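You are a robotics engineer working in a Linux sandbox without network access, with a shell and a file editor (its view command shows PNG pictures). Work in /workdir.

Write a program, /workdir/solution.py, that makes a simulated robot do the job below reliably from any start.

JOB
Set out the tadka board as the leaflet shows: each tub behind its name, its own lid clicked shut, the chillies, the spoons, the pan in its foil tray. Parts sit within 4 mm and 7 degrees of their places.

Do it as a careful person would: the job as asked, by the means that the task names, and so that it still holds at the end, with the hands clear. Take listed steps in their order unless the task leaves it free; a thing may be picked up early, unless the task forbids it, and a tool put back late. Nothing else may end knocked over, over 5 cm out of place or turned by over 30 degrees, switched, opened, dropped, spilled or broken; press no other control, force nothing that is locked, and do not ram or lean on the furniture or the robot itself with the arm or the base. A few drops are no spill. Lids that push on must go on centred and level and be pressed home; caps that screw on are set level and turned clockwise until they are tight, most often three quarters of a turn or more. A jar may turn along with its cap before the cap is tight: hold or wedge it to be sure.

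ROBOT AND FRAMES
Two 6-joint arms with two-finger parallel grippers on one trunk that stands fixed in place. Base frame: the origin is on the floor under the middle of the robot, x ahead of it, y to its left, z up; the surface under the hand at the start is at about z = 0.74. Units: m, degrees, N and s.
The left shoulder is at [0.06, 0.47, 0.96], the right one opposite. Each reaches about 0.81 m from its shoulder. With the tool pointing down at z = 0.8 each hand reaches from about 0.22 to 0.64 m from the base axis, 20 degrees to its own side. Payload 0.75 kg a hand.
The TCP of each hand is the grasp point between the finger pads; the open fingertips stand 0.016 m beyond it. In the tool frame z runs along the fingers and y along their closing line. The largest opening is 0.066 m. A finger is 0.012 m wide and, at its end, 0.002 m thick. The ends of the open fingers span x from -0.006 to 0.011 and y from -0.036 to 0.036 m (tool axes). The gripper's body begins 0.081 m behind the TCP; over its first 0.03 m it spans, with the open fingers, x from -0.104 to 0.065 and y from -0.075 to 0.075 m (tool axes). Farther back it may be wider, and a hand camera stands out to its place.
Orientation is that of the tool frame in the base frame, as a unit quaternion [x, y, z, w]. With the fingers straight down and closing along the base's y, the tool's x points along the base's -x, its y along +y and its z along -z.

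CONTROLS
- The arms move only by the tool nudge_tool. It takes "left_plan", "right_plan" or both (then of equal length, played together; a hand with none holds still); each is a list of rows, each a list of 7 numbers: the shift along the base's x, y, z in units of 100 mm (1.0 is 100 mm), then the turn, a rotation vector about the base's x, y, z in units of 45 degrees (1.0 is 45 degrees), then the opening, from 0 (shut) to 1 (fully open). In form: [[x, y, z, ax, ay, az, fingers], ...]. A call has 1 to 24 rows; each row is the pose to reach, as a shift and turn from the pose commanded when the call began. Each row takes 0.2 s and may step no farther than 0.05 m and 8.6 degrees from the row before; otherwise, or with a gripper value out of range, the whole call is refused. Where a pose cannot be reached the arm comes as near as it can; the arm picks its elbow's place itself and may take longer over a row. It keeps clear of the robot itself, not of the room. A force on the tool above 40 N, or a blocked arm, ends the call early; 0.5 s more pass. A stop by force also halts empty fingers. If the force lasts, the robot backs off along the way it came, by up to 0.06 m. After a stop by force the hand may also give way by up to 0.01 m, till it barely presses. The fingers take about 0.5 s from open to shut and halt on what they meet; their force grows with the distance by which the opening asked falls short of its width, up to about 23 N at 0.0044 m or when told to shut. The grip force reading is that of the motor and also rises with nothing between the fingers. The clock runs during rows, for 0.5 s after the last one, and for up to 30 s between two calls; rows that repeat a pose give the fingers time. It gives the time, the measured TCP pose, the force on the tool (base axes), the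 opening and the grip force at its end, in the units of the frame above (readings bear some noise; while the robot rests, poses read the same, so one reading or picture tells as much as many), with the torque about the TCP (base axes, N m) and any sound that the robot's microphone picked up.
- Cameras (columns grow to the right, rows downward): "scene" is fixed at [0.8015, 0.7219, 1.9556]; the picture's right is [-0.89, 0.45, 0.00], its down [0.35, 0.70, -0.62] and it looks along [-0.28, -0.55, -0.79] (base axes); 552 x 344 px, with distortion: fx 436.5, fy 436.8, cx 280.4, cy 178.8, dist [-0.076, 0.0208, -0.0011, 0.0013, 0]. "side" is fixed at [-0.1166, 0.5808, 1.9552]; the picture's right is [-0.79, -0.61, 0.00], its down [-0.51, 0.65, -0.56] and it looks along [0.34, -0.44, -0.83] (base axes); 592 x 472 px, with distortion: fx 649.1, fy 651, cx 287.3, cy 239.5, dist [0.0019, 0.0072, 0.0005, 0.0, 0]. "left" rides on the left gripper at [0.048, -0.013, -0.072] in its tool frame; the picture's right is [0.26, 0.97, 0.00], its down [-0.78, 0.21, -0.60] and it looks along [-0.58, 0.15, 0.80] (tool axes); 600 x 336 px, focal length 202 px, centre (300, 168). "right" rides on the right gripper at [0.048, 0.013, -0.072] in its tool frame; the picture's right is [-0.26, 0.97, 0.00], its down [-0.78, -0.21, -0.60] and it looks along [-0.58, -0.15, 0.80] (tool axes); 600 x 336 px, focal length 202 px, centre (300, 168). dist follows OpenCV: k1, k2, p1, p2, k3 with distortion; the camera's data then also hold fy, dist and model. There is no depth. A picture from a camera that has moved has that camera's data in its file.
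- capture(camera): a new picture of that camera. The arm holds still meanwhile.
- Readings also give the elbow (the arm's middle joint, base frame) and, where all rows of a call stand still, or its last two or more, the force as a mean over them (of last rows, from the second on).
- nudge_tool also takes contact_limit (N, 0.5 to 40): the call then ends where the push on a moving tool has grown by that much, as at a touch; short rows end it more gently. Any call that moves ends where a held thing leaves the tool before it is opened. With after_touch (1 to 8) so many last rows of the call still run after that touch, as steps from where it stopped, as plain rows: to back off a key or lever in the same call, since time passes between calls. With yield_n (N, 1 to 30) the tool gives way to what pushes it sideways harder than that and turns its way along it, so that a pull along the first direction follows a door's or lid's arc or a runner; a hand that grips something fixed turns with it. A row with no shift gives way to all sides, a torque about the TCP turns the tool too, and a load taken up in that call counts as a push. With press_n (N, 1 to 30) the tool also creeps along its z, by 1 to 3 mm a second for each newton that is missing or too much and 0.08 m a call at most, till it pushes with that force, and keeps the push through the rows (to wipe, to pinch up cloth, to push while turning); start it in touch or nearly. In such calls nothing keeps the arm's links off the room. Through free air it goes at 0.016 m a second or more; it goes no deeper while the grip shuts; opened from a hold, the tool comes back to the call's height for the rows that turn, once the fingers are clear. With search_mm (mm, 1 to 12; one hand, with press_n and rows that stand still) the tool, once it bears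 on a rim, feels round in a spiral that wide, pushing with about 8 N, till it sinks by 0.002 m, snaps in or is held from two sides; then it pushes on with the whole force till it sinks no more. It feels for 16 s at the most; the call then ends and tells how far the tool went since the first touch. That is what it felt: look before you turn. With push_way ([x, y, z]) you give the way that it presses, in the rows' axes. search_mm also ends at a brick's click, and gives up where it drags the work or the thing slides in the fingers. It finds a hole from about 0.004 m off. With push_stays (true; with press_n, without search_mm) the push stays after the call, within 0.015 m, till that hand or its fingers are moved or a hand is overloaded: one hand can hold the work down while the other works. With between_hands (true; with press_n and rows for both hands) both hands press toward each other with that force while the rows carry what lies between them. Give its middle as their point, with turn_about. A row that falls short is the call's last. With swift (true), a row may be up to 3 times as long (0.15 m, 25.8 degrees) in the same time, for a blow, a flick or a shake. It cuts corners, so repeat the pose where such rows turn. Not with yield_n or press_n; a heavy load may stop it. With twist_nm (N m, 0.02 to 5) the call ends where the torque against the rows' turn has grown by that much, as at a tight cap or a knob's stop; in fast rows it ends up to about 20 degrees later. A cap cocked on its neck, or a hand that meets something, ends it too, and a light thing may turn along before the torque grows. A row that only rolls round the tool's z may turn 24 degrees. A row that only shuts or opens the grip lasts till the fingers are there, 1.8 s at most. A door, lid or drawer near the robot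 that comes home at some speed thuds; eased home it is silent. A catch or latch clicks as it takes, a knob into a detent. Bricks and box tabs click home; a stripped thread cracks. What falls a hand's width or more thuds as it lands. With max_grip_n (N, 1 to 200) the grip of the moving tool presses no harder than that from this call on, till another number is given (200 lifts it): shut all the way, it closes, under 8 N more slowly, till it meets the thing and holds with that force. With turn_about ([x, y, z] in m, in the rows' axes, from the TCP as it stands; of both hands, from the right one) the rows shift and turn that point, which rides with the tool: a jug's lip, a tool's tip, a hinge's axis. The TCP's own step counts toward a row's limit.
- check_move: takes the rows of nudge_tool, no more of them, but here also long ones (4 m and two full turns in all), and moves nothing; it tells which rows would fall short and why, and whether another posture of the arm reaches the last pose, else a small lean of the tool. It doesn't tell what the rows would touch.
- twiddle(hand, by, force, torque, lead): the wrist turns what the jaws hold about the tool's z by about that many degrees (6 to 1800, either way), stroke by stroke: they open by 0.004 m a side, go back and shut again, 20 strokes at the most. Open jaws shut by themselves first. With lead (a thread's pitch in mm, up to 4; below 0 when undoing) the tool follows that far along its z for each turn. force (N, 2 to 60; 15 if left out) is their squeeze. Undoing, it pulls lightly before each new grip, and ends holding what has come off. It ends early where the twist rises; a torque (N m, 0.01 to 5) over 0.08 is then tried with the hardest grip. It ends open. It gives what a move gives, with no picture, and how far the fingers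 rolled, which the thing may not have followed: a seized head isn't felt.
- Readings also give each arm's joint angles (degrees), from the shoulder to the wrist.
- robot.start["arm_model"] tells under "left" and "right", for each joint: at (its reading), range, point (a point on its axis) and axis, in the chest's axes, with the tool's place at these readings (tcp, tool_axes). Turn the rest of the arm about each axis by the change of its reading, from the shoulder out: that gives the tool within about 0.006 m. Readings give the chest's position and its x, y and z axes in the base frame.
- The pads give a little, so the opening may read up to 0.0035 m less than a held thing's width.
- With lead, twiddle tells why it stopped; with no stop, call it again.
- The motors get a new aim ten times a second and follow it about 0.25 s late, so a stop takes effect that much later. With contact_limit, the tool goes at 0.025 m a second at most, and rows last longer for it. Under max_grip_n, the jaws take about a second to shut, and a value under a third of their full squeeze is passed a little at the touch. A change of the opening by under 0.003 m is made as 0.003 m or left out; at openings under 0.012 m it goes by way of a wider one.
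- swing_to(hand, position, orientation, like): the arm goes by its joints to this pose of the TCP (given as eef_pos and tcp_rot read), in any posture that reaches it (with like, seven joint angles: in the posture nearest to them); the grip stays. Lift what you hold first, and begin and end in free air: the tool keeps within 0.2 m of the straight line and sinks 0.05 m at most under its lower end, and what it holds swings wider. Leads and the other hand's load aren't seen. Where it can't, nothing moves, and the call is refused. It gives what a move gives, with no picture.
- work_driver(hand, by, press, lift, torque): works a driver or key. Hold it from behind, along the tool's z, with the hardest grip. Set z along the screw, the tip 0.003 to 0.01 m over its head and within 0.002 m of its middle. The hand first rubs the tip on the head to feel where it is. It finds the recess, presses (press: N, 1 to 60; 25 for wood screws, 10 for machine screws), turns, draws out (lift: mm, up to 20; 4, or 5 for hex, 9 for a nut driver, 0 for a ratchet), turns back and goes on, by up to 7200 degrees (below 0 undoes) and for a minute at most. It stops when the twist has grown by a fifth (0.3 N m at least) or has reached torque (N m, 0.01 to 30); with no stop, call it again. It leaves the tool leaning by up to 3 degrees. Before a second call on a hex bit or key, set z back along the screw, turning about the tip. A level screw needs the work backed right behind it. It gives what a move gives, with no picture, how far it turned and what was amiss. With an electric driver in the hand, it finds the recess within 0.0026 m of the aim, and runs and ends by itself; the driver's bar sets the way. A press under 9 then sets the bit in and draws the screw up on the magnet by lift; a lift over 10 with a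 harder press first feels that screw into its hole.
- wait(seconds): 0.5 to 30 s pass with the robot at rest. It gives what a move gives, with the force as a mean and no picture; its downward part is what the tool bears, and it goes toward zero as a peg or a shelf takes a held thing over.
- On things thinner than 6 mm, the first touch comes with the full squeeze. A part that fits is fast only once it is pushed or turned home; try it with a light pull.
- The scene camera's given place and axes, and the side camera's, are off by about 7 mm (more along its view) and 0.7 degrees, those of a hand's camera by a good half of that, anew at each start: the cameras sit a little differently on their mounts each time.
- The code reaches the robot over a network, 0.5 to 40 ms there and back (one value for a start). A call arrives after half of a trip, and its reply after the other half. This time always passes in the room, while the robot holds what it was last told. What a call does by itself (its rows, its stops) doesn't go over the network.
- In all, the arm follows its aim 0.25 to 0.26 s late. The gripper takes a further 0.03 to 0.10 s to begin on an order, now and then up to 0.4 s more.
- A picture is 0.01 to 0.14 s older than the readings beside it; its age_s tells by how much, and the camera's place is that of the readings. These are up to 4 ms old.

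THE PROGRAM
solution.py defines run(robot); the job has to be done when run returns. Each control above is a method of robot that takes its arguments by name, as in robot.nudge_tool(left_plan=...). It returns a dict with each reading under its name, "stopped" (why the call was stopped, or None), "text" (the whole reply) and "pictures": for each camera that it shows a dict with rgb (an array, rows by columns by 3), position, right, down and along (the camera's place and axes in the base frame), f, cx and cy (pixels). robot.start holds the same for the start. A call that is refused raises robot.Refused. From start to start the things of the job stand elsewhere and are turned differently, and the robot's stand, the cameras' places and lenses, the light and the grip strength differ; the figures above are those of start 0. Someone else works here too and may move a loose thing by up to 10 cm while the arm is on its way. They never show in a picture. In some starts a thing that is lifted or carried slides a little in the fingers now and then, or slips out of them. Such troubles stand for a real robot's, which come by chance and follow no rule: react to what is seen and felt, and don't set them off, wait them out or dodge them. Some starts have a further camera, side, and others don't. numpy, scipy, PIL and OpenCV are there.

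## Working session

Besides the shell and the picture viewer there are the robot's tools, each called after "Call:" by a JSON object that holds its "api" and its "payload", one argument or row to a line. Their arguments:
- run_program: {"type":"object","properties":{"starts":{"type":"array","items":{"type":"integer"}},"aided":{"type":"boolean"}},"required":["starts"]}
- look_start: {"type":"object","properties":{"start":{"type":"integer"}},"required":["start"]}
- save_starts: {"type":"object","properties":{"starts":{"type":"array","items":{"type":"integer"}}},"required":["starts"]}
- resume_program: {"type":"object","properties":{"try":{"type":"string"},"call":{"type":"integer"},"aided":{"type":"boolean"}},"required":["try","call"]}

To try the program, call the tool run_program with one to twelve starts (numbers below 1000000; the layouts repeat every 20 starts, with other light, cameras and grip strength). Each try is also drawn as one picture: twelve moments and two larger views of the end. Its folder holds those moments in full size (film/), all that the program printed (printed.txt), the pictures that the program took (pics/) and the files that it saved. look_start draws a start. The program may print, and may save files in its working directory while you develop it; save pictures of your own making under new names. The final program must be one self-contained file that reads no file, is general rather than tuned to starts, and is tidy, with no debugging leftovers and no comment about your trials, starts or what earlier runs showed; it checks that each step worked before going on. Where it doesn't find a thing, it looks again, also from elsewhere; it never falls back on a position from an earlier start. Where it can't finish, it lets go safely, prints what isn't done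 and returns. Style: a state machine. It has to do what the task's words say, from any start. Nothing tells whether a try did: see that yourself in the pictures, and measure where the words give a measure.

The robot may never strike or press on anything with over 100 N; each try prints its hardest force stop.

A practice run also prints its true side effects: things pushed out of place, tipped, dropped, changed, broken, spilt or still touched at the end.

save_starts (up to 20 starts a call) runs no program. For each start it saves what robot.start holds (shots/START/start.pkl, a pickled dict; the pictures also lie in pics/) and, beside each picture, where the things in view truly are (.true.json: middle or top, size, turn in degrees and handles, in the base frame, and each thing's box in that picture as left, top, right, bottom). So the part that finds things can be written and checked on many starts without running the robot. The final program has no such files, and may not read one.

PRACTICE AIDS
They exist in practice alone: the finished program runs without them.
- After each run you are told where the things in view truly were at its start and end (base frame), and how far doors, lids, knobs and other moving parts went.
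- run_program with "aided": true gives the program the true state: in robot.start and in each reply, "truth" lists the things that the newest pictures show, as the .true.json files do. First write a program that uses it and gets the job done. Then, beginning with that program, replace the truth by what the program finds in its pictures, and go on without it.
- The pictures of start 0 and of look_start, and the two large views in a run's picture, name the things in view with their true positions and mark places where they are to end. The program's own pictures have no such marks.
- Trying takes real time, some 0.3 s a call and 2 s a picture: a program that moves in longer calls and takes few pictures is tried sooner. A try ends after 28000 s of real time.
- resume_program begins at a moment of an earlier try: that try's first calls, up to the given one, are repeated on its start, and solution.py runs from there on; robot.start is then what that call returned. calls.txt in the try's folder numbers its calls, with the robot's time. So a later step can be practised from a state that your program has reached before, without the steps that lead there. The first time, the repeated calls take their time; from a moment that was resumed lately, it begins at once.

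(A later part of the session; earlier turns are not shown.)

```bash
cd /workdir
cat > /tmp/t.py <<'E'
import sys; sys.path.insert(0,'/workdir/dev')
from util import *
S=snap('066',-1)
sc=S['scene'] if isinstance(S,dict) else S.scene
arms=S['arms'] if isinstance(S,dict) else S.arms
G=sc.board.place@sc.foil.goal
print(G[:3,3],yaw_of(G)/DEG)
for b in (45,20,350,225,250,280):
  for arm in arms:
    print(b,arm.hand,[int(slack(arm.joints(G@pose((bearings(b*DEG)*57+UP*8)*MM,tool_rotation((b+180+d)*DEG,-14*DEG))@pose(-FINGER_EDGES[1])))/DEG) for d in (-60,-45,-30,-15,0,15,30,45,60)])
E
sed -n 80,140p dev/util.py; python3 /tmp/t.py; sed -n 95,186p src/10_geometry.py
```

```text
    """the picture laid on the xy plane of T (mm), y up"""
    X,Y=np.meshgrid(np.arange(x0*k,x1*k)/k,np.arange(y1*k,y0*k,-1)/k); P=apply(T,np.stack([X,Y,0*X],-1)*MM)
    im=(255*(np.clip(v.sample(v.rgb,v.project(P),cv2.INTER_CUBIC,cv2.BORDER_CONSTANT),0,255)/255)**gamma).astype(np.uint8)
    if grid:
        o=im.copy()
        for t in range(-400,400,grid):
            c=(255,0,0) if t%50==0 else (0,200,0); cv2.line(o,(int((t-x0)*k),0),(int((t-x0)*k),9999),c); cv2.line(o,(0,int((y1-t)*k)),(9999,int((y1-t)*k)),c)
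        im=cv2.addWeighted(im,.75,o,.25,0)
        for t in range(-400,400,50): cv2.putText(im,str(t),(int((t-x0)*k),12),0,.4,(0,0,255)); cv2.putText(im,str(t),(2,int((y1-t)*k)),0,.4,(0,0,255))
    return im
COL=dict(ghee='yellow',hing='green',cumin='red',mustard='black',garlic='white',turmeric='blue')
def make(name):
    if 'tub' in name: return Tub(COL[name.split()[0]])
    if 'lid' in name: return Lid(Tub(name.split()[0]))
    if 'chilli' in name: return Chilli(name,GROOVES[0])
    if 'spoon' in name: return Spoon(name,*dict(large=(SLOTS[0],129.7,20.7,15),medium=(SLOTS[1],117.6,14.4,10.3),small=(SLOTS[2],106.2,9,6))[name.split()[0]])
    if 'foil' in name: return Foil()
    if 'pan' in name: return Pan(Foil())
def truth_pose(t):
    c=np.array(t['centre']); R=rot_z(t['yaw']*DEG); n=t['name']
    if 'spoon' in n:
        if t['tilt']>45: R=R@rot_x(-t['tilt']*DEG)
        return pose(c-R@[0,t['size'][1]/2-.001,t['size'][2]/2],R)
    return pose(c-R@[.0475 if 'pan' in n else 0,0,t['size'][2]/2],R)
def overlay(v,th,place,size,px=300,solids=()):
    c=apply(place,np.vstack(th.clouds).mean(0) if not isinstance(th,Pan) else [.04,0,.03]); im,proj=closeup(v,c,size,px)
    o=th.shape(apply(inverse(place),v.eye)).placed(place); o=o[v.sees(o.points,solids)]
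    if len(o):
        off,_=find_edges(v,o,1.5)
        for p,e in zip(proj(o.points),off): cv2.circle(im,tuple(np.rint(p).astype(int).tolist()),1,(0,255,0) if abs(e)<.9 else (255,0,255),-1)
    return im
def fit_shape(items,x0,sd,reaches=(6,4,3,2,1.5),thr=.04):
    """items(x) -> list of (view, outline in world); counts may vary with x"""
    x=np.array(x0,float); x0=x.copy(); sd=np.array(sd,float)
    for reach in reaches:
        M=[]
        for v,o in items(x):
            o=o[v.sees(o.points)]; off,ac=find_edges(v,o,reach); ok=np.isfinite(off); M.append((v.project(o.points)+off[:,None]*ac)[ok])
        def res(x):
            r=[]
            for (v,o),m in zip(items(x),M):
                if not len(m): continue
                p,n=v.normals(o); j=((m[:,None]-p)**2).sum(-1).argmin(1); r.append(((m-p[j])*n[j]).sum(1))
            return np.concatenate(r)
        r=res(x); J=np.array([np.clip(res(x-d)-res(x+d),-1,1)/.1 for d in np.diag(sd*.05)]).T
        u=(x-x0)/sd; s=np.zeros(len(x)); sc=max(.4,reach/4)
        for _ in range(6):
            e=r-J@s; W=J.T/(1+(e/sc)**2)/(4*sc*sc); H=W@J+np.eye(len(x)); s=np.linalg.solve(H,W@r-u)
        x=x+s*sd
    print('n',len(r),'median |e|',np.median(abs(e)).round(3),'in .9',(abs(e)<.9).mean().round(2))
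    return x,np.sqrt(np.diag(np.linalg.inv(H)))*sd
def seen_as(v,shape,place): return (v,shape(apply(inverse(place),v.eye)).placed(place))
def near_views(V,p,d,n=9): return sorted([v for v in V if v.shows(v.project(p)) and norm(v.eye-p)<d],key=lambda v:norm(v.eye-p))[:n]
def pics(run,ns,name='p',cols=3,k=1.0,gamma=.8,crop=None):
    C=list(captures(run)); ims=[]
    for n in ns:
        im=upright((255*(C[n-1][2]['rgb']/255)**gamma).astype(np.uint8))
        if crop: im=im[crop[1]:crop[3],crop[0]:crop[2]]
        im=cv2.resize(im,None,fx=k,fy=k,interpolation=cv2.INTER_CUBIC); text(im,str(n)); ims.append(im)
    sheet(name,ims,cols)
_CAP={}
[0.35 0.07 0.75] -89.65455579705278
45 left [46, 40, 33, 2, 5, 36, 41, 46, 50]
45 right [-31, -31, -31, -31, -31, 5, 23, 32, 38]
20 left [49, 48, 43, 38, 18, -10, 21, 38, 43]
20 right [-31, -31, -31, -31, -31, -6, 19, 30, 38]
350 left [42, 49, 51, 45, 39, 35, 12, -4, 27]
350 right [-31, -31, -31, -31, -31, -31, 1, 20, 29]
225 left [57, 60, 63, 62, 62, 62, 59, 56, 51]
225 right [4, 27, 21, 8, -31, -31, -31, -31, -34]
250 left [60, 58, 59, 60, 61, 58, 53, 48, 43]
250 right [37, 32, 23, 7, -31, -31, -31, -31, -31]
280 left [50, 52, 54, 58, 56, 51, 45, 39, 34]
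280 right [38, 30, 20, -3, -31, -31, -31, -31, -31]
def blend(first, second, share):
    return twisted(first, twist_between(first, second) * share, first[:3, 3])


def yaw_of(matrix):
    return math.atan2(matrix[1, 0] - matrix[0, 1], matrix[0, 0] + matrix[1, 1])


def tilt_of(matrix):
    return math.acos(min(1.0, max(-1.0, matrix[2, 2])))


def levelled(matrix, height):
    return pose([matrix[0, 3], matrix[1, 3], height], rot_z(yaw_of(matrix)))


def wrap(angle):
    return (angle + math.pi) % (2 * math.pi) - math.pi


def norm(vector):
    return float(np.linalg.norm(vector))


def unit(vectors):
    return vectors / (np.linalg.norm(vectors, axis=-1, keepdims=True) + 1e-12)


def bearings(angles):
    """Level unit vectors at these angles from the x axis."""
    return np.stack([np.cos(angles), np.sin(angles), np.zeros_like(angles)], -1)


def tool_rotation(heading, lean):
    """Fingers down, then leaning toward the heading; they close across it, the camera trails."""
    return rot_z(heading) @ rot_y(math.pi - lean)


# ----------------------------------------------------------------------------------------------
# Kinematics: waist, shoulder, elbow, forearm roll, wrist pitch, wrist roll.
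# ----------------------------------------------------------------------------------------------
SIDES = {"left": 1, "right": -1}
UPPER_ARM = np.array([0.0595, 0.0, 0.3])
UPPER_LENGTH = norm(UPPER_ARM)
UPPER_BEND = math.atan2(UPPER_ARM[0], UPPER_ARM[2])
FOREARM = 0.3
WRIST_TO_TCP = 0.1998
JOINT_RANGE = np.array([[-170, -100, 20, -160, 5, -172], [170, 69.7, 170, 160, 125, 172]]) * DEG
LEAST_SLACK = 7 * DEG
SLACK_WEIGHTS = np.array([[2, 2, 1, 1, 1, 1.5], [2, 4, 2, 1, 2, 1.5]])


def shoulder(hand):
    return np.array([0.06, 0.47 * SIDES[hand], 0.96])


def forward(hand, q):
    """The tool's pose and its Jacobian (turn, then shift) at the joint angles q."""
    waist = rot_z(q[0])
    upper = waist @ rot_y(q[1])
    fore = upper @ rot_y(q[2])
    rolled = fore @ rot_z(q[3])
    tool = rolled @ rot_y(q[4]) @ rot_z(q[5])
    root = shoulder(hand)
    elbow = root + upper @ UPPER_ARM
    wrist = elbow + fore[:, 2] * FOREARM
    tcp = wrist + tool[:, 2] * WRIST_TO_TCP
    axes = np.array([waist[:, 2], waist[:, 1], waist[:, 1], fore[:, 2], rolled[:, 1], tool[:, 2]])
    levers = tcp - np.array([root, root, elbow, wrist, wrist, wrist])
    return pose(tcp, tool), np.vstack([axes.T, np.cross(axes, levers).T])


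def joints_for(hand, tools):
    """The elbow-up joint angles for tool poses; out of reach the elbow angle falls below its bend."""
    x, y, z = np.moveaxis(tools[..., :3, 3] - tools[..., :3, 2] * WRIST_TO_TCP - shoulder(hand), -1, 0)
    cosine = (x * x + y * y + z * z - UPPER_LENGTH ** 2 - FOREARM ** 2) / (2 * UPPER_LENGTH * FOREARM)
    bend = np.arccos(np.clip(cosine, -1, 1))
    upper = np.arctan2(np.hypot(x, y), z) - np.arctan2(FOREARM * np.sin(bend), UPPER_LENGTH + FOREARM * np.cos(bend))
    waist = np.arctan2(y, x)
    c, s, down, out = (value[..., None] for value in (np.cos(waist), np.sin(waist),
                                                      np.cos(upper + bend), np.sin(upper + bend)))
    radial = c * tools[..., 0, :3] + s * tools[..., 1, :3]
    sideways = c * tools[..., 1, :3] - s * tools[..., 0, :3]
    under, along = down * radial - out * tools[..., 2, :3], out * radial + down * tools[..., 2, :3]
    return np.stack([waist, upper - UPPER_BEND, bend + UPPER_BEND - np.maximum(0, cosine - 1),
                     np.arctan2(sideways[..., 2], under[..., 2]), np.arccos(np.clip(along[..., 2], -1, 1)),
                     np.arctan2(along[..., 1], -along[..., 0])], -1)


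def slack(joints):
    """How far the joints are from their stops, from the stretched arm and from the straight wrist."""
    return np.minimum((joints - JOINT_RANGE[0]) * SLACK_WEIGHTS[0], (JOINT_RANGE[1] - joints) * SLACK_WEIGHTS[1]).min(-1)
```

```bash
cd /workdir; cat > exp/x20.py <<'E'
def _T(s,name):
    for n,k,r in s.robot.log[::-1]:
        for t in r.get('truth') or []:
            if name in t['name']: return t
def _ft(s):
    t,b=_T(s,'foil'),_T(s,'board')
    return '%d/%dy%d'%(round(t['centre'][2]*1000-765),t['tilt'],(t['yaw']-b['yaw'])%22.5)
def _in(s): t=_T(s,'foil'); return t['centre'][2]<.768 and t['tilt']<3
def _stir(s):
    L=s.arms[0]; s.transfer.arm=L; foil=s.scene.foil
    def G(): return s.scene.board.place@foil.goal
    def P(b,r,z):
        d=0 if 90<b<330 else 25+(45-wrap(b*DEG)/DEG)*.0+10 if b==45 else -25
        R=from_rotvec(-np.cross(UP,bearings(b*DEG))*(14+.35*abs(d))*DEG)@tool_rotation((b+180+d)*DEG,0)
        return G()@pose((bearings(b*DEG)*r+UP*(z+abs(d)/35))*MM,R)@pose(-FINGER_EDGES[1])
    def out(b): return s.scene.board.place[:3,:3]@bearings(b*DEG)
    def at():
        p=apply(inverse(G())@L.tool,FINGER_EDGES[1])/MM
        return '(%.1f %.1f)'%(norm(p[:2]),p[2])
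    def go(*a,**k):
        with contextlib.suppress(Slip): L.move(*a,**k)
    def see():
        L.opening=FULL_OPENING; s.travel(L,backed(P(225,40,20),.05)); s.look(L)
    def poke(b,low,F=1.):
        z=7.8+6*(1-math.cos((b-low)*DEG))
        go(P(b,46,24),P(b,49,z+2),stride=.012,free=False); L.settle(P(b,51,z),1.5*MM,.7*MM,2)
        go(P(b,58.5,z),stride=.003,free=False,push=F*out(b)); o='%d%s %s'%(b,at(),_ft(s))
        go(P(b,48,z+1),P(b,46,24),stride=.008,free=False); return o+' '+_ft(s)+' |'
    def replace(low):
        near=bearings(225*DEG)
        def H(tilt,shift,h): return G()@twisted(np.eye(4),np.r_[np.cross(UP,near)*tilt*DEG,(near*shift+UP*h)*MM],near*.059)@pinch(near*.059+UP*.019,135*DEG+180*DEG,25*DEG)
        L.opening=.024; s.travel(L,backed(H(0,0,0),.04)); go(H(0,0,0),stride=.012,free=False); L.settle(H(0,0,0),1*MM,1.5*MM,3)
        L.nip(5.); o=['w%.1f'%(L.width/MM)]
        st=[(0,0,6),(0,0,24),(5,-4,24),(5,-4,10),(5,-4,1)] if low==225 else [(0,0,6),(0,0,24),(0,-5,24),(-5,-5,16),(-5,-3,13),(-5,4,13)]
        for k,a in enumerate(st):
            go(H(*a),stride=.007,free=False)
            if k in(1,len(st)-1): o.append(_ft(s))
        with contextlib.suppress(Slip): L.set_opening(.024,rows=2)
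        go(backed(L.tool,.04),stride=.015); _log('PLACED',low,*o,_ft(s))
    for trial in range(8):
        low=(225,45)[trial%2]
        if trial: see(); replace(low)
        see(); L.set_opening(0.,rows=2,max_grip_n=10); s.travel(L,P(low,40,45)); o=[]
        for b in (280,250,225,260,225,245,225,225) if low==225 else (45,45,10,45,0,45):
            if not _in(s): o.append(poke(b,low))
        _log('  ',*o); s.calibration.loosen_board(1*MM)
        if max(q.get('left_grip_force',0) for n,k,q in s.robot.log[3:])>20: _log('LATCH')
    return State.END
def run(robot,_r=run):
    globals()['print']=lambda *a,**k: None
    _r(robot)
_MAX=900
def _enter(s):
    s.transfer=Transfer(s.arms[1],None,None,None); s.part=s.scene.foil
    try: return _stir(s)
    except Setback: _log(traceback.format_exc()[-400:]); return State.END
Job.choose=_enter
E
sed -i 's/        d=0 if 90<b<330 else .*/        d=0 if 90<b<330 else -35 if b==45 else -15/' exp/x20.py
python3 dev/build.py dev/trace.py exp/res_066.py exp/x20.py; python3 -c "import ast;ast.parse(open('solution.py').read())"; grep -n "near\*.059+UP" exp/x20.py | cut -c1-60
cat > /tmp/t.py <<'E'
import sys; sys.path.insert(0,'/workdir/dev')
from util import *
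S=snap('066',-1)
sc=S['scene'] if isinstance(S,dict) else S.scene
arms=S['arms'] if isinstance(S,dict) else S.arms
G=sc.board.place@sc.foil.goal
near=bearings(225*DEG)
for h in (135,315):
  for l in (0,10,25): print(h,l,slack(arms[0].joints(G@pinch(near*.059+UP*.019,h*DEG,l*DEG)))/DEG)
E
python3 /tmp/t.py; grep -A1 "PLAN foil" runs/066_start41/log.txt
```

```text
31:        def H(tilt,shift,h): return G()@twisted(np.eye(4)
135 0 43.3775797703162
135 10 47.35671129894866
135 25 56.81823933719222
315 0 43.5751456635959
315 10 42.17510487413496
315 25 45.47160344017186
PLAN foil tray #0 t349
  left head 30->-135 lean 20 off 0mm 75d cpu 1.0
--
PLAN foil tray #66 t435
  right head 61->45 lean 21 off 0mm 15d cpu 1.4
```

```bash
cd /workdir; sed -i 's/\[(0,0,6),(0,0,24),(0,-5,24),(-5,-5,16),(-5,-3,13),(-5,4,13)\]/[(0,0,6),(0,0,24),(0,5,24),(-5,5,18),(-5,4,13)]/' exp/x20.py; python3 dev/build.py dev/trace.py exp/res_066.py exp/x20.py; grep -c "(0,5,24)" solution.py
```

```text
1
```

Call:
{"api": "resume_program", "payload": {
  "try": "066_start41",
  "call": 281,
  "aided": true
}}

```text
start 41: the program ran to its end; ended at 988 s after 417 calls; force stops 0; side effects: none; picture: runs/072_start41/film.png
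truly, at the start (base frame, m): tadka board middle [0.483, 0.03, 0.771], turned -87.0 degrees; ghee tub middle [0.607, -0.195, 0.773], turned -90.0 degrees; hing tub middle [0.527, -0.195, 0.773], turned -90.0 degrees; cumin tub middle [0.607, -0.355, 0.773], turned -90.0 degrees; mustard tub middle [0.527, -0.275, 0.773], turned -90.0 degrees; garlic tub middle [0.539, -0.364, 0.773], turned 158.0 degrees; turmeric tub middle [0.596, -0.288, 0.773], turned 118.0 degrees; large ghee spoon middle [0.609, 0.313, 0.818], turned -92.0 degrees; medium cumin spoon middle [0.61, 0.417, 0.811], turned -92.0 degrees; small hing spoon middle [0.606, 0.366, 0.806], turned -92.0 degrees; foil drip tray middle [0.505, 0.426, 0.762], turned -92.0 degrees; black tadka pan middle [0.377, 0.386, 0.77], turned -84.0 degrees; whole chilli middle [0.433, 0.294, 0.755], turned -101.0 degrees; whole chilli middle [0.485, 0.291, 0.755], turned -92.0 degrees; whole chilli middle [0.538, 0.289, 0.755], turned -83.0 degrees; yellow lid middle [0.367, -0.275, 0.755], turned 90.0 degrees
truly, at the end (base frame, m): tadka board middle [0.396, 0.016, 0.771], turned -90.0 degrees; ghee tub middle [0.607, -0.195, 0.773], turned -90.0 degrees; hing tub middle [0.527, -0.195, 0.773], turned -90.0 degrees; cumin tub middle [0.41, -0.022, 0.776], turned -94.0 degrees; mustard tub middle [0.527, -0.275, 0.773], turned -90.0 degrees; garlic tub middle [0.539, -0.364, 0.773], turned 157.0 degrees; turmeric tub middle [0.613, -0.263, 0.773], turned 119.0 degrees; large ghee spoon middle [0.609, 0.313, 0.818], turned -92.0 degrees; medium cumin spoon middle [0.61, 0.417, 0.811], turned -92.0 degrees; small hing spoon middle [0.605, 0.366, 0.806], turned -92.0 degrees; foil drip tray middle [0.335, 0.087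, 0.766], turned 102.0 degrees; black tadka pan middle [0.377, 0.386, 0.77], turned -84.0 degrees; whole chilli middle [0.449, 0.047, 0.774], turned 0.0 degrees; whole chilli middle [0.485, 0.291, 0.755], turned -92.0 degrees; whole chilli middle [0.538, 0.289, 0.755], turned -83.0 degrees; yellow lid middle [0.367, -0.275, 0.755], turned 90.0 degrees
```

```bash
cd /workdir; sh dev/lg.sh 072 | tail -40
```

```text
   280(57.6 10.8) 7/6y12 7/6y13 | 250(56.8 9.5) 6/6y13 7/6y13 | 225(56.5 8.0) 6/5y13 7/6y12 | 260(57.6 9.0) 6/5y13 7/6y13 | 225(56.1 8.0) 7/6y14 7/5y14 | 245(57.0 8.9) 7/7y14 7/6y14 | 225(56.9 7.6) 5/5y13 5/5y12 | 225(57.2 7.5) 5/
  nip 4.2/0.0 4.2/1.1 4.5/0.1 3.9/0.1 3.6/0.8 3.3/1.2 3.0/0.6 2.7/2.1 3.0/0.3 2.7/2.7
PLACED 45 w2.7 2/1y12 2/1y12 1/0y12
  loosen 10.2
  
  nip 5.1/0.0 3.9/0.0 4.2/1.4 4.5/1.7 3.9/0.8 3.6/0.1 3.6/0.5 3.6/1.2 4.2/0.1 3.3/0.0 3.0/0.3 2.7/2.2 3.0/1.4 3.0/1.2 3.3/1.7 3.0/1.1 2.7/1.8 3.3/1.5 2.7/2.7
PLACED 225 w2.7 1/1y11 0/0y11 2/0y12
  loosen 8.1
  
  nip 4.2/1.0 5.1/1.7 4.8/2.6 4.2/2.5 4.5/0.5 4.8/0.1 4.5/1.8 4.5/0.0 4.2/1.1 5.1/0.7 4.8/1.6 4.2/2.0 4.8/1.6 4.5/0.3 4.2/1.0 4.8/1.3 4.2/1.8 4.5/0.4 5.4/1.2 4.8/0.5 4.5/1.7 5.1/1.2 4.8/1.3 3.9/1.7 4.5/0.2 3.6/1.9
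PLACED 45 w3.6 1/1y12 1/1y12 1/1y12
  
LATCH
  nip 4.2/0.0 5.1/1.9 4.2/0.0 4.5/0.4 4.2/0.1 4.5/0.3 3.3/0.7 3.3/2.0 3.0/0.8 3.6/0.2 3.3/0.1 3.0/1.9 2.7/2.3
PLACED 225 w2.7 1/1y11 1/1y11 1/0y12
  loosen 8.3
  
LATCH
  nip 4.2/0.1 4.5/0.0 5.1/0.0 3.9/0.0 3.9/1.9 4.2/0.1 4.2/0.0 4.5/0.0 4.8/1.4 4.5/0.2 3.6/1.8 3.3/0.0 3.6/1.2 3.9/0.0 3.6/0.2 3.9/1.5 4.2/1.7 3.0/1.3 3.0/0.1 2.7/2.3
PLACED 45 w2.7 1/1y12 1/1y12 1/1y12
  
LATCH
  nip 3.9/0.1 3.9/0.3 4.2/0.0 4.8/0.1 4.8/0.3 4.2/1.6 4.5/1.6 3.3/1.4 3.9/0.2 3.9/1.2 4.2/1.7 4.8/0.0 4.2/1.6 3.6/2.6
PLACED 225 w3.3 1/1y12 0/1y12 1/0y12
  loosen 7.7
  
LATCH
  nip 4.2/0.0 4.5/0.0 4.8/1.1 4.5/0.4 4.5/0.8 5.4/1.5 4.5/0.1 4.8/0.1 5.1/1.8 4.8/1.2 4.5/1.3 4.8/0.0 4.8/0.0 4.2/1.5 5.4/1.7 4.8/0.9 4.2/1.4 5.1/1.6 4.5/0.6 4.2/0.1 4.5/0.6 5.1/2.0
PLACED 45 w4.8 1/1y12 1/1y12 1/1y12
  
LATCH
real 533s
```

```bash
cd /workdir; head -1 runs/072_start41/log.txt; cat dev/lg.sh
```

```text
   280(57.6 10.8) 7/6y12 7/6y13 | 250(56.8 9.5) 6/6y13 7/6y13 | 225(56.5 8.0) 6/5y13 7/6y12 | 260(57.6 9.0) 6/5y13 7/6y13 | 225(56.1 8.0) 7/6y14 7/5y14 | 245(57.0 8.9) 7/7y14 7/6y14 | 225(56.9 7.6) 5/5y13 5/5y12 | 225(57.2 7.5) 5/4y13 1/0y12 |
#!/bin/bash
grep -v "^PLAN\|^APPROACH\|^CARRY\|^SET_DOWN\|^CHECK\|left the tool" /workdir/runs/$1*/log.txt | sed -E 's/(ok|FAIL) ([0-9.]+\/[0-9]+ ){4,}/\1 ... /' | cut -c1-230
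```

```bash
cd /workdir/dev
cat > /tmp/e.py <<'E'
import sys; sys.path.insert(0,'/workdir/dev')
from ed import sub
import re
p='/workdir/src/26_things.py'; t=open(p).read()
a=t.index('class Foil('); b=t.index('class Pan(')
t=t[:a]+'''class Foil(RoundPart):
    """It is taken by a facet of its wall, gently. It fits its recess so tightly that it jams at a slant
    on its way in. So it is set down with a chosen side low, and that side is then poked from within."""
    clouds = (rings((60.5, 0), (60.5, 27)),)
    grasps = [Grasp(spun(grasp.tool, turn * DEG, np.zeros(3)), grasp.cost)
              for turn in ALL_ROUND for grasp in pinches((59, 0, 16.5), (-90, 90), best_lean=25)]
    girth, gape, squeeze, drop = 2.8 * MM, 24 * MM, 5.0, 1 * MM
    FACET_WIDTH, FACET_STEP = 3.35 * MM, 7.5 * DEG
    LOW_SIDE = 225 * DEG
    POKES = LOW_SIDE + np.radians([0, 30, 0, 0, 0])
    large = True
    tolerance = 3.3 * MM

    def __init__(self):
        super().__init__("foil tray", pose((*FOIL_SEAT, -HOLE_DEPTH)))
        self.seats = [self.goal, raised(self.goal, 10 * MM)]
        self.seats += [self.goal @ self.dipped(low, tilt, shift, 0) for low in np.arange(8) * 45 * DEG
                       for tilt, shift in ((6, 0), (10, -10))]

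    @staticmethod
    def dipped(side, tilt, shift, height):
        """Its pose with the edge on one side lowest, at this height and this far beyond its place."""
        low = bearings(side)
        return twisted(np.eye(4), np.r_[np.cross(UP, low) * tilt * DEG, (low * shift + UP * height) * MM], 0.06 * low)

    def take(self, arm):
        arm.nip(self.squeeze)

    def in_grip(self, tool, place, lifted):
        """It droops, and it swings sideways as its wall lines up with the fingers."""
        tip = apply(tool, FINGERTIP)
        near = unit(tip - place[:3, 3] - place[:3, 2] * ((tip - place[:3, 3]) @ place[:3, 2]))
        along = np.cross(place[:3, 2], near)
        guesses = [twisted(place, np.r_[-along * droop * DEG, along * swing * MM], tip)
                   for droop in (0, 3, 6) for swing in (-5, 0, 5)]
        return guesses, spread_along(np.array([near, along, place[:3, 2]]).T, (3, 3, 0.01), (1.2, 3, 2.5))

    def grasp_liking(self, target):
        """It is best held at the side that is to be low, and else an eighth of a turn from there."""
        sides = unit(self.tools[:, :2] @ np.r_[FINGERTIP, 1]) @ target[:2, :2].T
        off = np.abs(wrap(np.arctan2(sides[:, 1], sides[:, 0]) - self.LOW_SIDE))
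        return (off < 5 * DEG) + 0.3 * (np.abs(off - 45 * DEG) < 5 * DEG)

    def way_in(self, target):
        if not self.at_goal(target):
            return super().way_in(target)
        return [self.dipped(self.LOW_SIDE - yaw_of(target), 5, -4, height) for height in (24, 10, self.drop / MM)]

    def poke(self, side, skew):
        """The shut fingers' poses above the wall's foot, before it and against it, in the board's frame."""
        out = bearings(side)
        rotation = from_rotvec(np.cross(out, UP) * (14 * DEG + abs(skew) / 3)) @ tool_rotation(side + math.pi + skew, 0)
        height = 7.5 + 6 * (1 - math.cos(side - self.LOW_SIDE)) + abs(skew) / (35 * DEG)
        return np.array([self.goal @ pose((radius * out + level * UP) * MM, rotation) @ pose(-FINGER_EDGES[1])
                         for radius, level in ((46, 24), (51, height), (58.7, height))])

    def sits(self, board, strict):
        _, upward, tilt = self.miss(board)
        return super().sits(board, strict) and upward + 0.06 * tilt < (5.5 if strict else 7.5) * MM

    def jammed(self, board):
        """Tells whether its low side is in the recess, where it can be poked."""
        place = inverse(board @ self.goal) @ self.place
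        return norm(place[:2, 3]) < 12 * MM and apply(place, 0.06 * bearings(self.LOW_SIDE))[2] < 5.5 * MM

    def shape(self, eye):
        outline = Outline(PALE).arc((0, 0, 27.6 * MM), 60.2 * MM, 96)
        toward = math.atan2(eye[1], eye[0])
        outline.arc((0, 0, 5.5 * MM), 59 * MM, 30, middle=toward + math.pi, span=2.4)
        if math.hypot(eye[0], eye[1]) > 0.08:
            outline.arc((0, 0, 0), 59.6 * MM, 16, middle=toward, span=1.3)
        return outline


'''+t[b:]
open(p,'w').write(t)
sub('26_','any_yaw = large = tight = False','any_yaw = large = False')
sub('26_','''    def way_in(self, grip):
        """Poses and pushes, in the frame of its place, from just above that down into it; it is held at the grip."""
        heights = np.linspace(self.socket + 4 * MM, self.drop, 1 + math.ceil((self.socket - self.drop) / (11 * MM)))
        return [(pose(height * UP), NO_PUSH) for height in heights]
''','''    def grasp_liking(self, target):
        """How well each grasp suits the way into its goal."""
        return np.ones(len(self.tools))

    def at_goal(self, target):
        return norm(target[:3, 3] - self.goal[:3, 3]) < 0.1 * MM

    def way_in(self, target):
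        """Its poses, as seen from the target, from just above that down into it."""
        heights = np.linspace(self.socket + 4 * MM, self.drop, 1 + math.ceil((self.socket - self.drop) / (11 * MM)))
        return [pose(height * UP) for height in heights]
''')
sub('26_','self.place, self.last_seen = None, self.centre','self.place, self.last_seen = None, np.r_[self.centre[:2], BOARD_TOP]')
p='/workdir/src/50_plan.py'; t=open(p).read()
a=t.index('    def final_eases('); b=t.index('    def joined(')
t=t[:a]+'''    def final_eases(self, goal, wanted=(True, True)):
        liking = self.part.grasp_liking(inverse(self.scene.board.place) @ goal)
        return liking * self.eases(raised(goal, max(0.0, self.part.drop)), [want & (liking > 0) for want in wanted])

'''+t[b:]
open(p,'w').write(t)
sub('50_','24 if self.part.tight else 8','24 if self.part.large else 8')
p='/workdir/src/60_job.py'; t=open(p).read()
a=t.index('    def way_in('); b=t.index('    def see_held(')
t=t[:a]+'''    def way_in(self, nudge=(0.0, 0.0)):
        """The tool's poses on the held part's way into its target."""
        if not self.holds():
            raise Setback("it has slipped out")
        target = self.scene.board.place @ shifted(self.transfer.target, (*nudge, 0))
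        return target @ np.array(self.part.way_in(self.transfer.target)) @ inverse(self.held)

'''+t[b:]
open(p,'w').write(t)
sub('60_','tools, pushes = self.way_in(nudge)','tools = self.way_in(nudge)')
sub('60_','for tool, push in zip(tools[1:], pushes[1:]):','for tool in tools[1:]:')
sub('60_','stride=0.007, free=False, push=push)','stride=0.007, free=False)')
sub('60_','raised(self.above(), 12 * MM)','raised(self.way_in()[0], 12 * MM)')
sub('60_','above = self.above(nudge)','above = self.way_in(nudge)[0]')
sub('60_','''    PRESS = "press a lid till it clicks"
''','''    PRESS = "press a lid till it clicks"
    COAX = "work the foil tray down into its recess"
''')
sub('60_','''        if isinstance(part, Foil) and arm.width > part.THIN and''','''        if isinstance(part, Foil) and arm.width > part.FACET_WIDTH and''')
sub('60_','rot_z(part.FACET / 2)','rot_z(part.FACET_STEP)')
sub('60_','''    def check(self):
''','''    def coax(self):
        foil, scene = self.part, self.scene
        self.tries[foil, State.COAX] += 1
        options = [(arm, skew, scene.board.place @ np.array([foil.poke(side, skew * DEG) for side in foil.POKES]))
                   for arm in self.arms for skew in (0, -15, 15, -30, 30)]
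        scores = [ease(arm, pokes[:, -1], 0.0, [], scene.obstacles(foil)).min() / (1 + abs(skew) / 15)
                  for arm, skew, pokes in options]
        if not any(scores):
            raise Setback("the fingers can't get at it")
        arm, skew, pokes = options[np.argmax(scores)]
        self.transfer.arm = arm
        self.take_turn(arm)
        self.travel(arm, raised(pokes[0, 0], 0.04))
        self.look(arm)
        arm.set_opening(0.0, rows=2, max_grip_n=10)
        for side in foil.POKES:
            above, before, against = scene.board.place @ foil.poke(side, skew * DEG)
            with contextlib.suppress(Slip):
                arm.move(above, blend(before, above, 0.15), stride=0.012, free=False)
                arm.settle(before, 1.5 * MM, 0.7 * MM, 3)
                arm.move(against, stride=0.003, free=False, push=POKE_FORCE * unit(against[:3, 3] - before[:3, 3]))
            with contextlib.suppress(Slip):
                arm.move(blend(before, above, 0.1), above, stride=0.008, free=False)
        self.calibration.loosen_board(1 * MM)
        arm.move(raised(above, 0.04), stride=0.02)
        return State.CHECK

    def check(self):
''')
sub('60_','''        if not part.sits(scene.board.place, strict=self.tries[part] < 3):
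            return State.PLAN
''','''        pokings = self.tries[part, State.COAX]
        if not part.sits(scene.board.place, strict=self.tries[part] < 3 and pokings < MOST_TRIES):
            if not (isinstance(part, Foil) and part.jammed(scene.board.place)):
                return State.PLAN
            if pokings >= 2 * MOST_TRIES:
                self.tries[part] = MOST_TRIES
            return State.COAX if self.tries[part] < MOST_TRIES else State.CHOOSE
''')
sub('60_','PRESS_FORCES, PRESS_GAPE = (10, 16, 22, 28, 34), 20 * MM\n','PRESS_FORCES, PRESS_GAPE = (10, 16, 22, 28, 34), 20 * MM\nPOKE_FORCE = 1.0\n')
E
python3 /tmp/e.py; sed -i 's/s.way_in()\[0\]\[-1\]/s.way_in()[-1]/' trace.py; cat p3.py; grep -n "NO_PUSH" ../src/*.py | cut -c1-120
```

```text
from p1 import *
for s in map(int,sys.argv[1:]):
    sc,arms=world(s)
    for m,c in zip(sc.mats,(np.mean([t.centre for t in sc.tubs],0)-[.075,0,0],np.mean([t.centre for t in [sc.pan,sc.foil,*sc.chillies,*sc.spoons] if tilt_of(t.place)<.3],0))): m.place=pose([c[0],c[1]+np.sign(c[1])*.02,TABLE])
    t0=time.time(); bp=BoardPlanner(sc,arms); w=bp.way(); t1=time.time(); g=w and bp.grips(w)
    print(s,f'nearest {bp.nearest:.2f}',w and (len(w),w[-1][:2,3].round(3),round(yaw_of(w[-1])/DEG)),g and (len(g[1]),[(x[:3,3]*1000).round() for x in g[0]]),f'{t1-t0:.1f} {time.time()-t1:.1f}')
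    if g: sc.board.place=w[-1]
    out=[]
    for step in sc.steps:
        for p in step:
            if p.place is None: continue
            t0=time.time()
            for k in range(3):
                t=Planner(sc,arms,p).plan()
                if t is None: out.append(p.name+' NONE'); break
                p.place=sc.board.place@t.target
                if p.sits(sc.board.place,True): break
            if k or time.time()-t0>3: out.append(f'{p.name} x{k+1} {time.time()-t0:.0f}s')
    print('   ',out)
../src/10_geometry.py:25:NO_PUSH = np.zeros(3)
../src/30_arm.py:242:    def aims_along(self, tools, push=NO_PUSH):
../src/30_arm.py:278:    def move(self, *corners, stride=0.03, free=True, push=NO_PUSH):
```

```bash
cd /workdir/dev; cat > /tmp/e.py <<'E'
import sys; sys.path.insert(0,'/workdir/dev')
from ed import sub
sub('26_','''    def at_goal(self, target):
        return norm(target[:3, 3] - self.goal[:3, 3]) < 0.1 * MM

''','')
sub('26_','        if not self.at_goal(target):\n','        if norm(target[:3, 3] - self.goal[:3, 3]) > 1 * MM:\n')
sub('26_','''        self.paint = tub.paint
''','''        self.paint, self.shut = tub.paint, False

    def sits(self, board, strict):
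        return self.miss(board)[0] < 12 * MM if self.shut else super().sits(board, strict)
''')
sub('26_','''    def sits(self, board, strict):
        sideways, upward, turn = self.miss(board)
''','''    def jammed(self, board):
        return False

    def sits(self, board, strict):
        sideways, upward, turn = self.miss(board)
''')
sub('60_','''        self.transfer = Planner(self.scene, self.arms, self.part).plan()
        if self.transfer is None:
            raise Setback("no grasp will do")
''','''        self.transfer = Planner(self.scene, self.arms, self.part).plan()
        if self.transfer is None:
            if self.tries[self.part] % 3 == 1:
                self.part.lose()
            raise Setback("no grasp will do")
''')
sub('60_','''        if not scene.check_neighbours(part, views[0]):
''','''        if self.in_place(part) or part.jammed(scene.board.place) and not self.tries[part, State.COAX]:
            return State.CHECK
        if not scene.check_neighbours(part, views[0]):
''')
sub('60_','''        self.tries[part] += 1
        tool = part.place @ grasp
''','''        self.tries[part] += 1
        self.tries[part, State.COAX] = 0
        tool = part.place @ grasp
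''')
sub('60_','        arm.sounds.clear()\n','')
sub('60_','''        for force in PRESS_FORCES:
            arm.push_down(tool, force)
            if arm.clicked():
                break
''','''        for force in PRESS_FORCES:
            arm.push_down(tool, force)
            lid.shut = arm.clicked
            if lid.shut:
                break
''')
sub('60_','''        arm.opening = PRESS_GAPE
''','''        arm.opening, arm.clicked = PRESS_GAPE, False
''')
sub('60_','-2 * MM * arm.clicked())','-2 * MM * lid.shut)')
sub('60_','''        pokings = self.tries[part, State.COAX]
        if not part.sits(scene.board.place, strict=self.tries[part] < 3 and pokings < MOST_TRIES):
            if not (isinstance(part, Foil) and part.jammed(scene.board.place)):
                return State.PLAN
            if pokings >= 2 * MOST_TRIES:
                self.tries[part] = MOST_TRIES
            return State.COAX if self.tries[part] < MOST_TRIES else State.CHOOSE
        if isinstance(part, Lid) and not arm.clicked():
''','''        if not self.in_place(part):
            hopeful = part.jammed(scene.board.place) and self.tries[part, State.COAX] < MOST_TRIES
            return State.COAX if hopeful else State.PLAN
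        if isinstance(part, Lid) and not part.shut:
''')
sub('60_','''    # The states ---''','''    def in_place(self, part):
        """Tells whether the part sits well; after several tries, whether it sits well enough."""
        return part.sits(self.scene.board.place, strict=self.tries[part] < 3 and self.tries[part, State.COAX] < 6)

    # The states ---''')
sub('60_','''        for part in scene.parts:
            if part.done:
                scene.refit(part, views)
        return State.FINISH
''','''        self.tries[State.INSPECT] += 1
        covered = [part.base for part in scene.parts if part.done]
        for part in scene.parts:
            if part.done and part not in covered and not self.still_there(part, views):
                part.done, self.tries[part] = False, 3
        return State.CHOOSE if self.open_parts() and self.tries[State.INSPECT] < 3 else State.FINISH
''')
sub('60_','''    # The states ---''','''    def still_there(self, part, views):
        """Tells whether a part is as it was left; in doubt it is looked at from closer by."""
        left_at = part.place
        for turns in ((), (-25, 25), (0, 50, -50)):
            views = [view for turn in turns for view in self.look_at(
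                part.centre, yaw_of(self.scene.board.place) + (90 + turn) * DEG, 0.17, (30, 45, 15))] or views
            part.place = left_at
            found = self.scene.refit(part, views)
            if found and part.sits(self.scene.board.place, strict=False):
                return True
        if not found:
            part.lose()
        return False

    # The states ---''')
sub('30_','''        self.sounds = []
''','''        self.clicked = False
''')
sub('30_','''        if reply.get("heard"):
            self.sounds.append(str(reply["heard"]))

    def clicked(self):
        return any("snap" in sound or "click" in sound for sound in self.sounds)
''','''        self.clicked |= any(sound in str(reply.get("heard")) for sound in ("snap", "click"))
''')
E
python3 /tmp/e.py; cd ..; python3 dev/build.py; cd dev; timeout 550 python3 p3.py 1 2 3 4 5 6 7 8 9 10 2>&1 | cut -c1-200
```

```text
1 nearest 0.42 (13, array([ 0.42, -0.02]), -87) (13, [array([-140.,  -61.,    9.]), array([139., -67.,   9.])]) 0.7 0.3
    ['ghee tub x3 0s', 'hing tub x3 1s', 'cumin tub x3 1s', 'mustard tub x3 1s', 'garlic tub x3 1s', 'turmeric tub x3 1s', 'right chilli x2 9s']
2 nearest 0.42 (17, array([ 0.42, -0.01]), -90) (17, [array([-140.,  -61.,    9.]), array([139.,  11.,   9.])]) 0.7 0.3
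    ['ghee tub x3 0s', 'hing tub x3 1s', 'cumin tub x3 1s', 'mustard tub x3 1s', 'garlic tub x3 1s', 'turmeric tub x3 1s']
3 nearest 0.42 (19, array([ 0.42, -0.01]), -90) (19, [array([-140.,  -59.,    9.]), array([139., -69.,   9.])]) 0.6 0.3
    ['ghee tub x3 1s', 'hing tub x3 1s', 'cumin tub x3 1s', 'mustard tub x3 1s', 'garlic tub x3 1s', 'turmeric tub x3 1s']
4 nearest 0.37 (13, array([ 0.4 , -0.01]), -88) (13, [array([-140.,  -59.,    9.]), array([139.,  13.,   9.])]) 0.5 0.4
    ['ghee tub x3 0s', 'hing tub x3 1s', 'cumin tub x3 1s', 'mustard tub x3 1s', 'garlic tub x3 1s', 'turmeric tub x3 1s']
5 nearest 0.38 None None 0.3 0.0
    ['ghee tub x3 0s', 'hing tub x3 1s', 'cumin tub x3 1s', 'mustard tub x3 1s', 'garlic tub x3 1s', 'turmeric tub x3 1s']
6 nearest 0.48 (39, array([0.48, 0.01]), -90) (29, [array([139., -72.,   9.]), array([109., 122.,   9.])]) 1.0 0.4
    ['ghee tub x3 0s', 'hing tub x3 0s', 'cumin tub x3 0s', 'mustard tub x3 1s', 'garlic tub x3 1s', 'turmeric tub x3 1s', 'right chilli x2 4s']
7 nearest 0.36 None None 0.3 0.0
    ['ghee tub x3 0s', 'hing tub x3 0s', 'cumin tub x3 1s', 'mustard tub x3 1s', 'garlic tub x3 1s', 'turmeric tub x3 1s']
8 nearest 0.38 (10, array([ 0.42, -0.02]), -90) (10, [array([ -74., -126.,    9.]), array([139.,  13.,   9.])]) 0.4 0.4
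    ['ghee tub x3 0s', 'hing tub x3 1s', 'cumin tub x3 1s', 'mustard tub x3 1s', 'garlic tub x3 1s', 'turmeric tub x3 1s', 'right chilli x1 8s']
9 nearest 0.43 (13, array([ 0.43, -0.01]), -90) (13, [array([-140.,  -61.,    9.]), array([139., -69.,   9.])]) 0.6 0.3
    ['ghee tub x3 0s', 'hing tub x3 1s', 'cumin tub x3 1s', 'mustard tub x3 1s', 'garlic tub x3 1s', 'turmeric tub x3 1s', 'right chilli x2 7s']
10 nearest 0.48 (20, array([ 0.46, -0.04]), -90) (20, [array([ -74., -126.,    9.]), array([139., -69.,   9.])]) 0.7 0.3
    ['ghee tub x3 0s', 'hing tub x3 0s', 'cumin tub x3 1s', 'mustard tub x3 1s', 'garlic tub x3 1s', 'turmeric tub x3 1s', 'right chilli x2 4s']
```

```bash
cd /workdir/dev; timeout 550 python3 p3.py 11 12 13 14 15 16 17 18 19 0 2>&1 | cut -c1-200
```

```text
11 nearest 0.36 (11, array([ 0.42, -0.02]), -90) (11, [array([ -72., -126.,    9.]), array([111., 122.,   9.])]) 0.6 0.5
    ['ghee tub x3 0s', 'hing tub x3 1s', 'cumin tub x3 1s', 'mustard tub x3 1s', 'garlic tub x3 1s', 'turmeric tub x3 1s', 'right chilli x1 8s']
12 nearest 0.46 (12, array([0.46, 0.01]), -90) (12, [array([-140.,  -61.,    9.]), array([139., -69.,   9.])]) 0.7 0.2
    ['ghee tub x3 0s', 'hing tub x3 0s', 'cumin tub x3 0s', 'mustard tub x3 1s', 'garlic tub x3 1s', 'turmeric tub x3 1s', 'right chilli x1 5s']
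13 nearest 0.38 (11, array([ 0.4 , -0.01]), -90) (11, [array([-140.,  -59.,    9.]), array([139., -69.,   9.])]) 0.6 0.3
    ['ghee tub x3 0s', 'hing tub x3 1s', 'cumin tub x3 1s', 'mustard tub x3 1s', 'garlic tub x3 1s', 'turmeric tub x3 1s']
14 nearest 0.37 (13, array([ 0.37, -0.01]), -2) (13, [array([109., 122.,   9.]), array([ -72., -126.,    9.])]) 9.0 0.3
    ['ghee tub x3 3s', 'hing tub x3 1s', 'cumin tub x3 1s', 'mustard tub x3 0s', 'garlic tub x3 1s', 'turmeric tub x3 1s', 'foil tray x1 8s']
15 nearest 0.38 (15, array([0.42, 0.  ]), -86) (15, [array([-140.,  -61.,    9.]), array([139., -69.,   9.])]) 0.5 0.3
    ['ghee tub x3 0s', 'hing tub x3 1s', 'cumin tub x3 1s', 'mustard tub x3 1s', 'garlic tub x3 1s', 'turmeric tub x3 1s', 'large spoon x2 1s']
16 nearest 0.36 (11, array([0.41, 0.  ]), -89) (11, [array([-140.,  -59.,    9.]), array([139., -67.,   9.])]) 0.5 0.3
    ['ghee tub x3 0s', 'hing tub x3 1s', 'cumin tub x3 1s', 'mustard tub x3 1s', 'garlic tub x3 1s', 'turmeric tub x3 1s']
17 nearest 0.42 (11, array([ 0.42, -0.01]), -90) (11, [array([ -74., -126.,    9.]), array([139., -67.,   9.])]) 0.8 0.3
    ['ghee tub x3 0s', 'hing tub x3 1s', 'cumin tub x3 1s', 'mustard tub x3 1s', 'garlic tub x3 1s', 'turmeric tub x3 1s']
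18 nearest 0.37 (17, array([ 0.41, -0.01]), -90) (17, [array([-140.,  -61.,    9.]), array([139., -69.,   9.])]) 0.7 0.3
    ['ghee tub x3 0s', 'hing tub x3 1s', 'cumin tub x3 1s', 'mustard tub x3 1s', 'garlic tub x3 1s', 'turmeric tub x3 1s']
19 nearest 0.38 (7, array([ 0.4 , -0.06]), -90) (7, [array([-140.,  -59.,    9.]), array([139., -67.,   9.])]) 0.5 0.5
    ['ghee tub x3 1s', 'hing tub x3 1s', 'cumin tub x3 1s', 'mustard tub x3 1s', 'garlic tub x3 1s', 'turmeric tub x3 1s', 'right chilli x2 12s']
0 nearest 0.37 None None 0.3 0.0
    ['ghee tub x3 0s', 'hing tub x3 1s', 'cumin tub x3 1s', 'mustard tub x3 1s', 'garlic tub x3 1s', 'turmeric tub x3 1s', 'right chilli x2 7s']
```

```bash
cd /workdir; cat > exp/truthlog.py <<'E'
def _T(s,name):
    for n,k,r in s.robot.log[::-1]:
        for t in r.get('truth') or []:
            if name in t['name']: return t
def _ft(s):
    t,b=_T(s,'foil'),_T(s,'board')
    return t and b and '%d/%dy%d'%(round(t['centre'][2]*1000-765),t['tilt'],(t['yaw']-b['yaw'])%22.5)
_mv=Arm.move
def _move(s,*a,**k):
    r=_mv(s,*a,**k); j=_J[0]
    if 'push' in k:
        p=apply(inverse(j.scene.board.place@j.scene.foil.goal)@s.tool,FINGER_EDGES[1])/MM
        j.pk=getattr(j,'pk',[])+['(%.1f %.1f)'%(norm(p[:2]),p[2]),_ft(j)]
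    elif k.get('stride')==.008 and getattr(j,'pk',0): j.pk+=[_ft(j),'|']
    return r
Arm.move=_move
_ck=Job.check
def _check(s):
    if s.part is s.scene.foil: _log('  POKES',*getattr(s,'pk',[]),'now',_ft(s)); s.pk=[]
    return _ck(s)
Job.check=_check
E
cat > exp/x21.py <<'E'
_bb=Job.bring_board
def _x(s):
    for p in s.scene.parts:
        if p not in (s.scene.foil,s.scene.pan): s.tries[p]=MOST_TRIES
    return _bb(s)
Job.bring_board=_x
_MAX=900
E
python3 dev/build.py dev/trace.py exp/truthlog.py exp/x21.py
```

```text
(no output)
```

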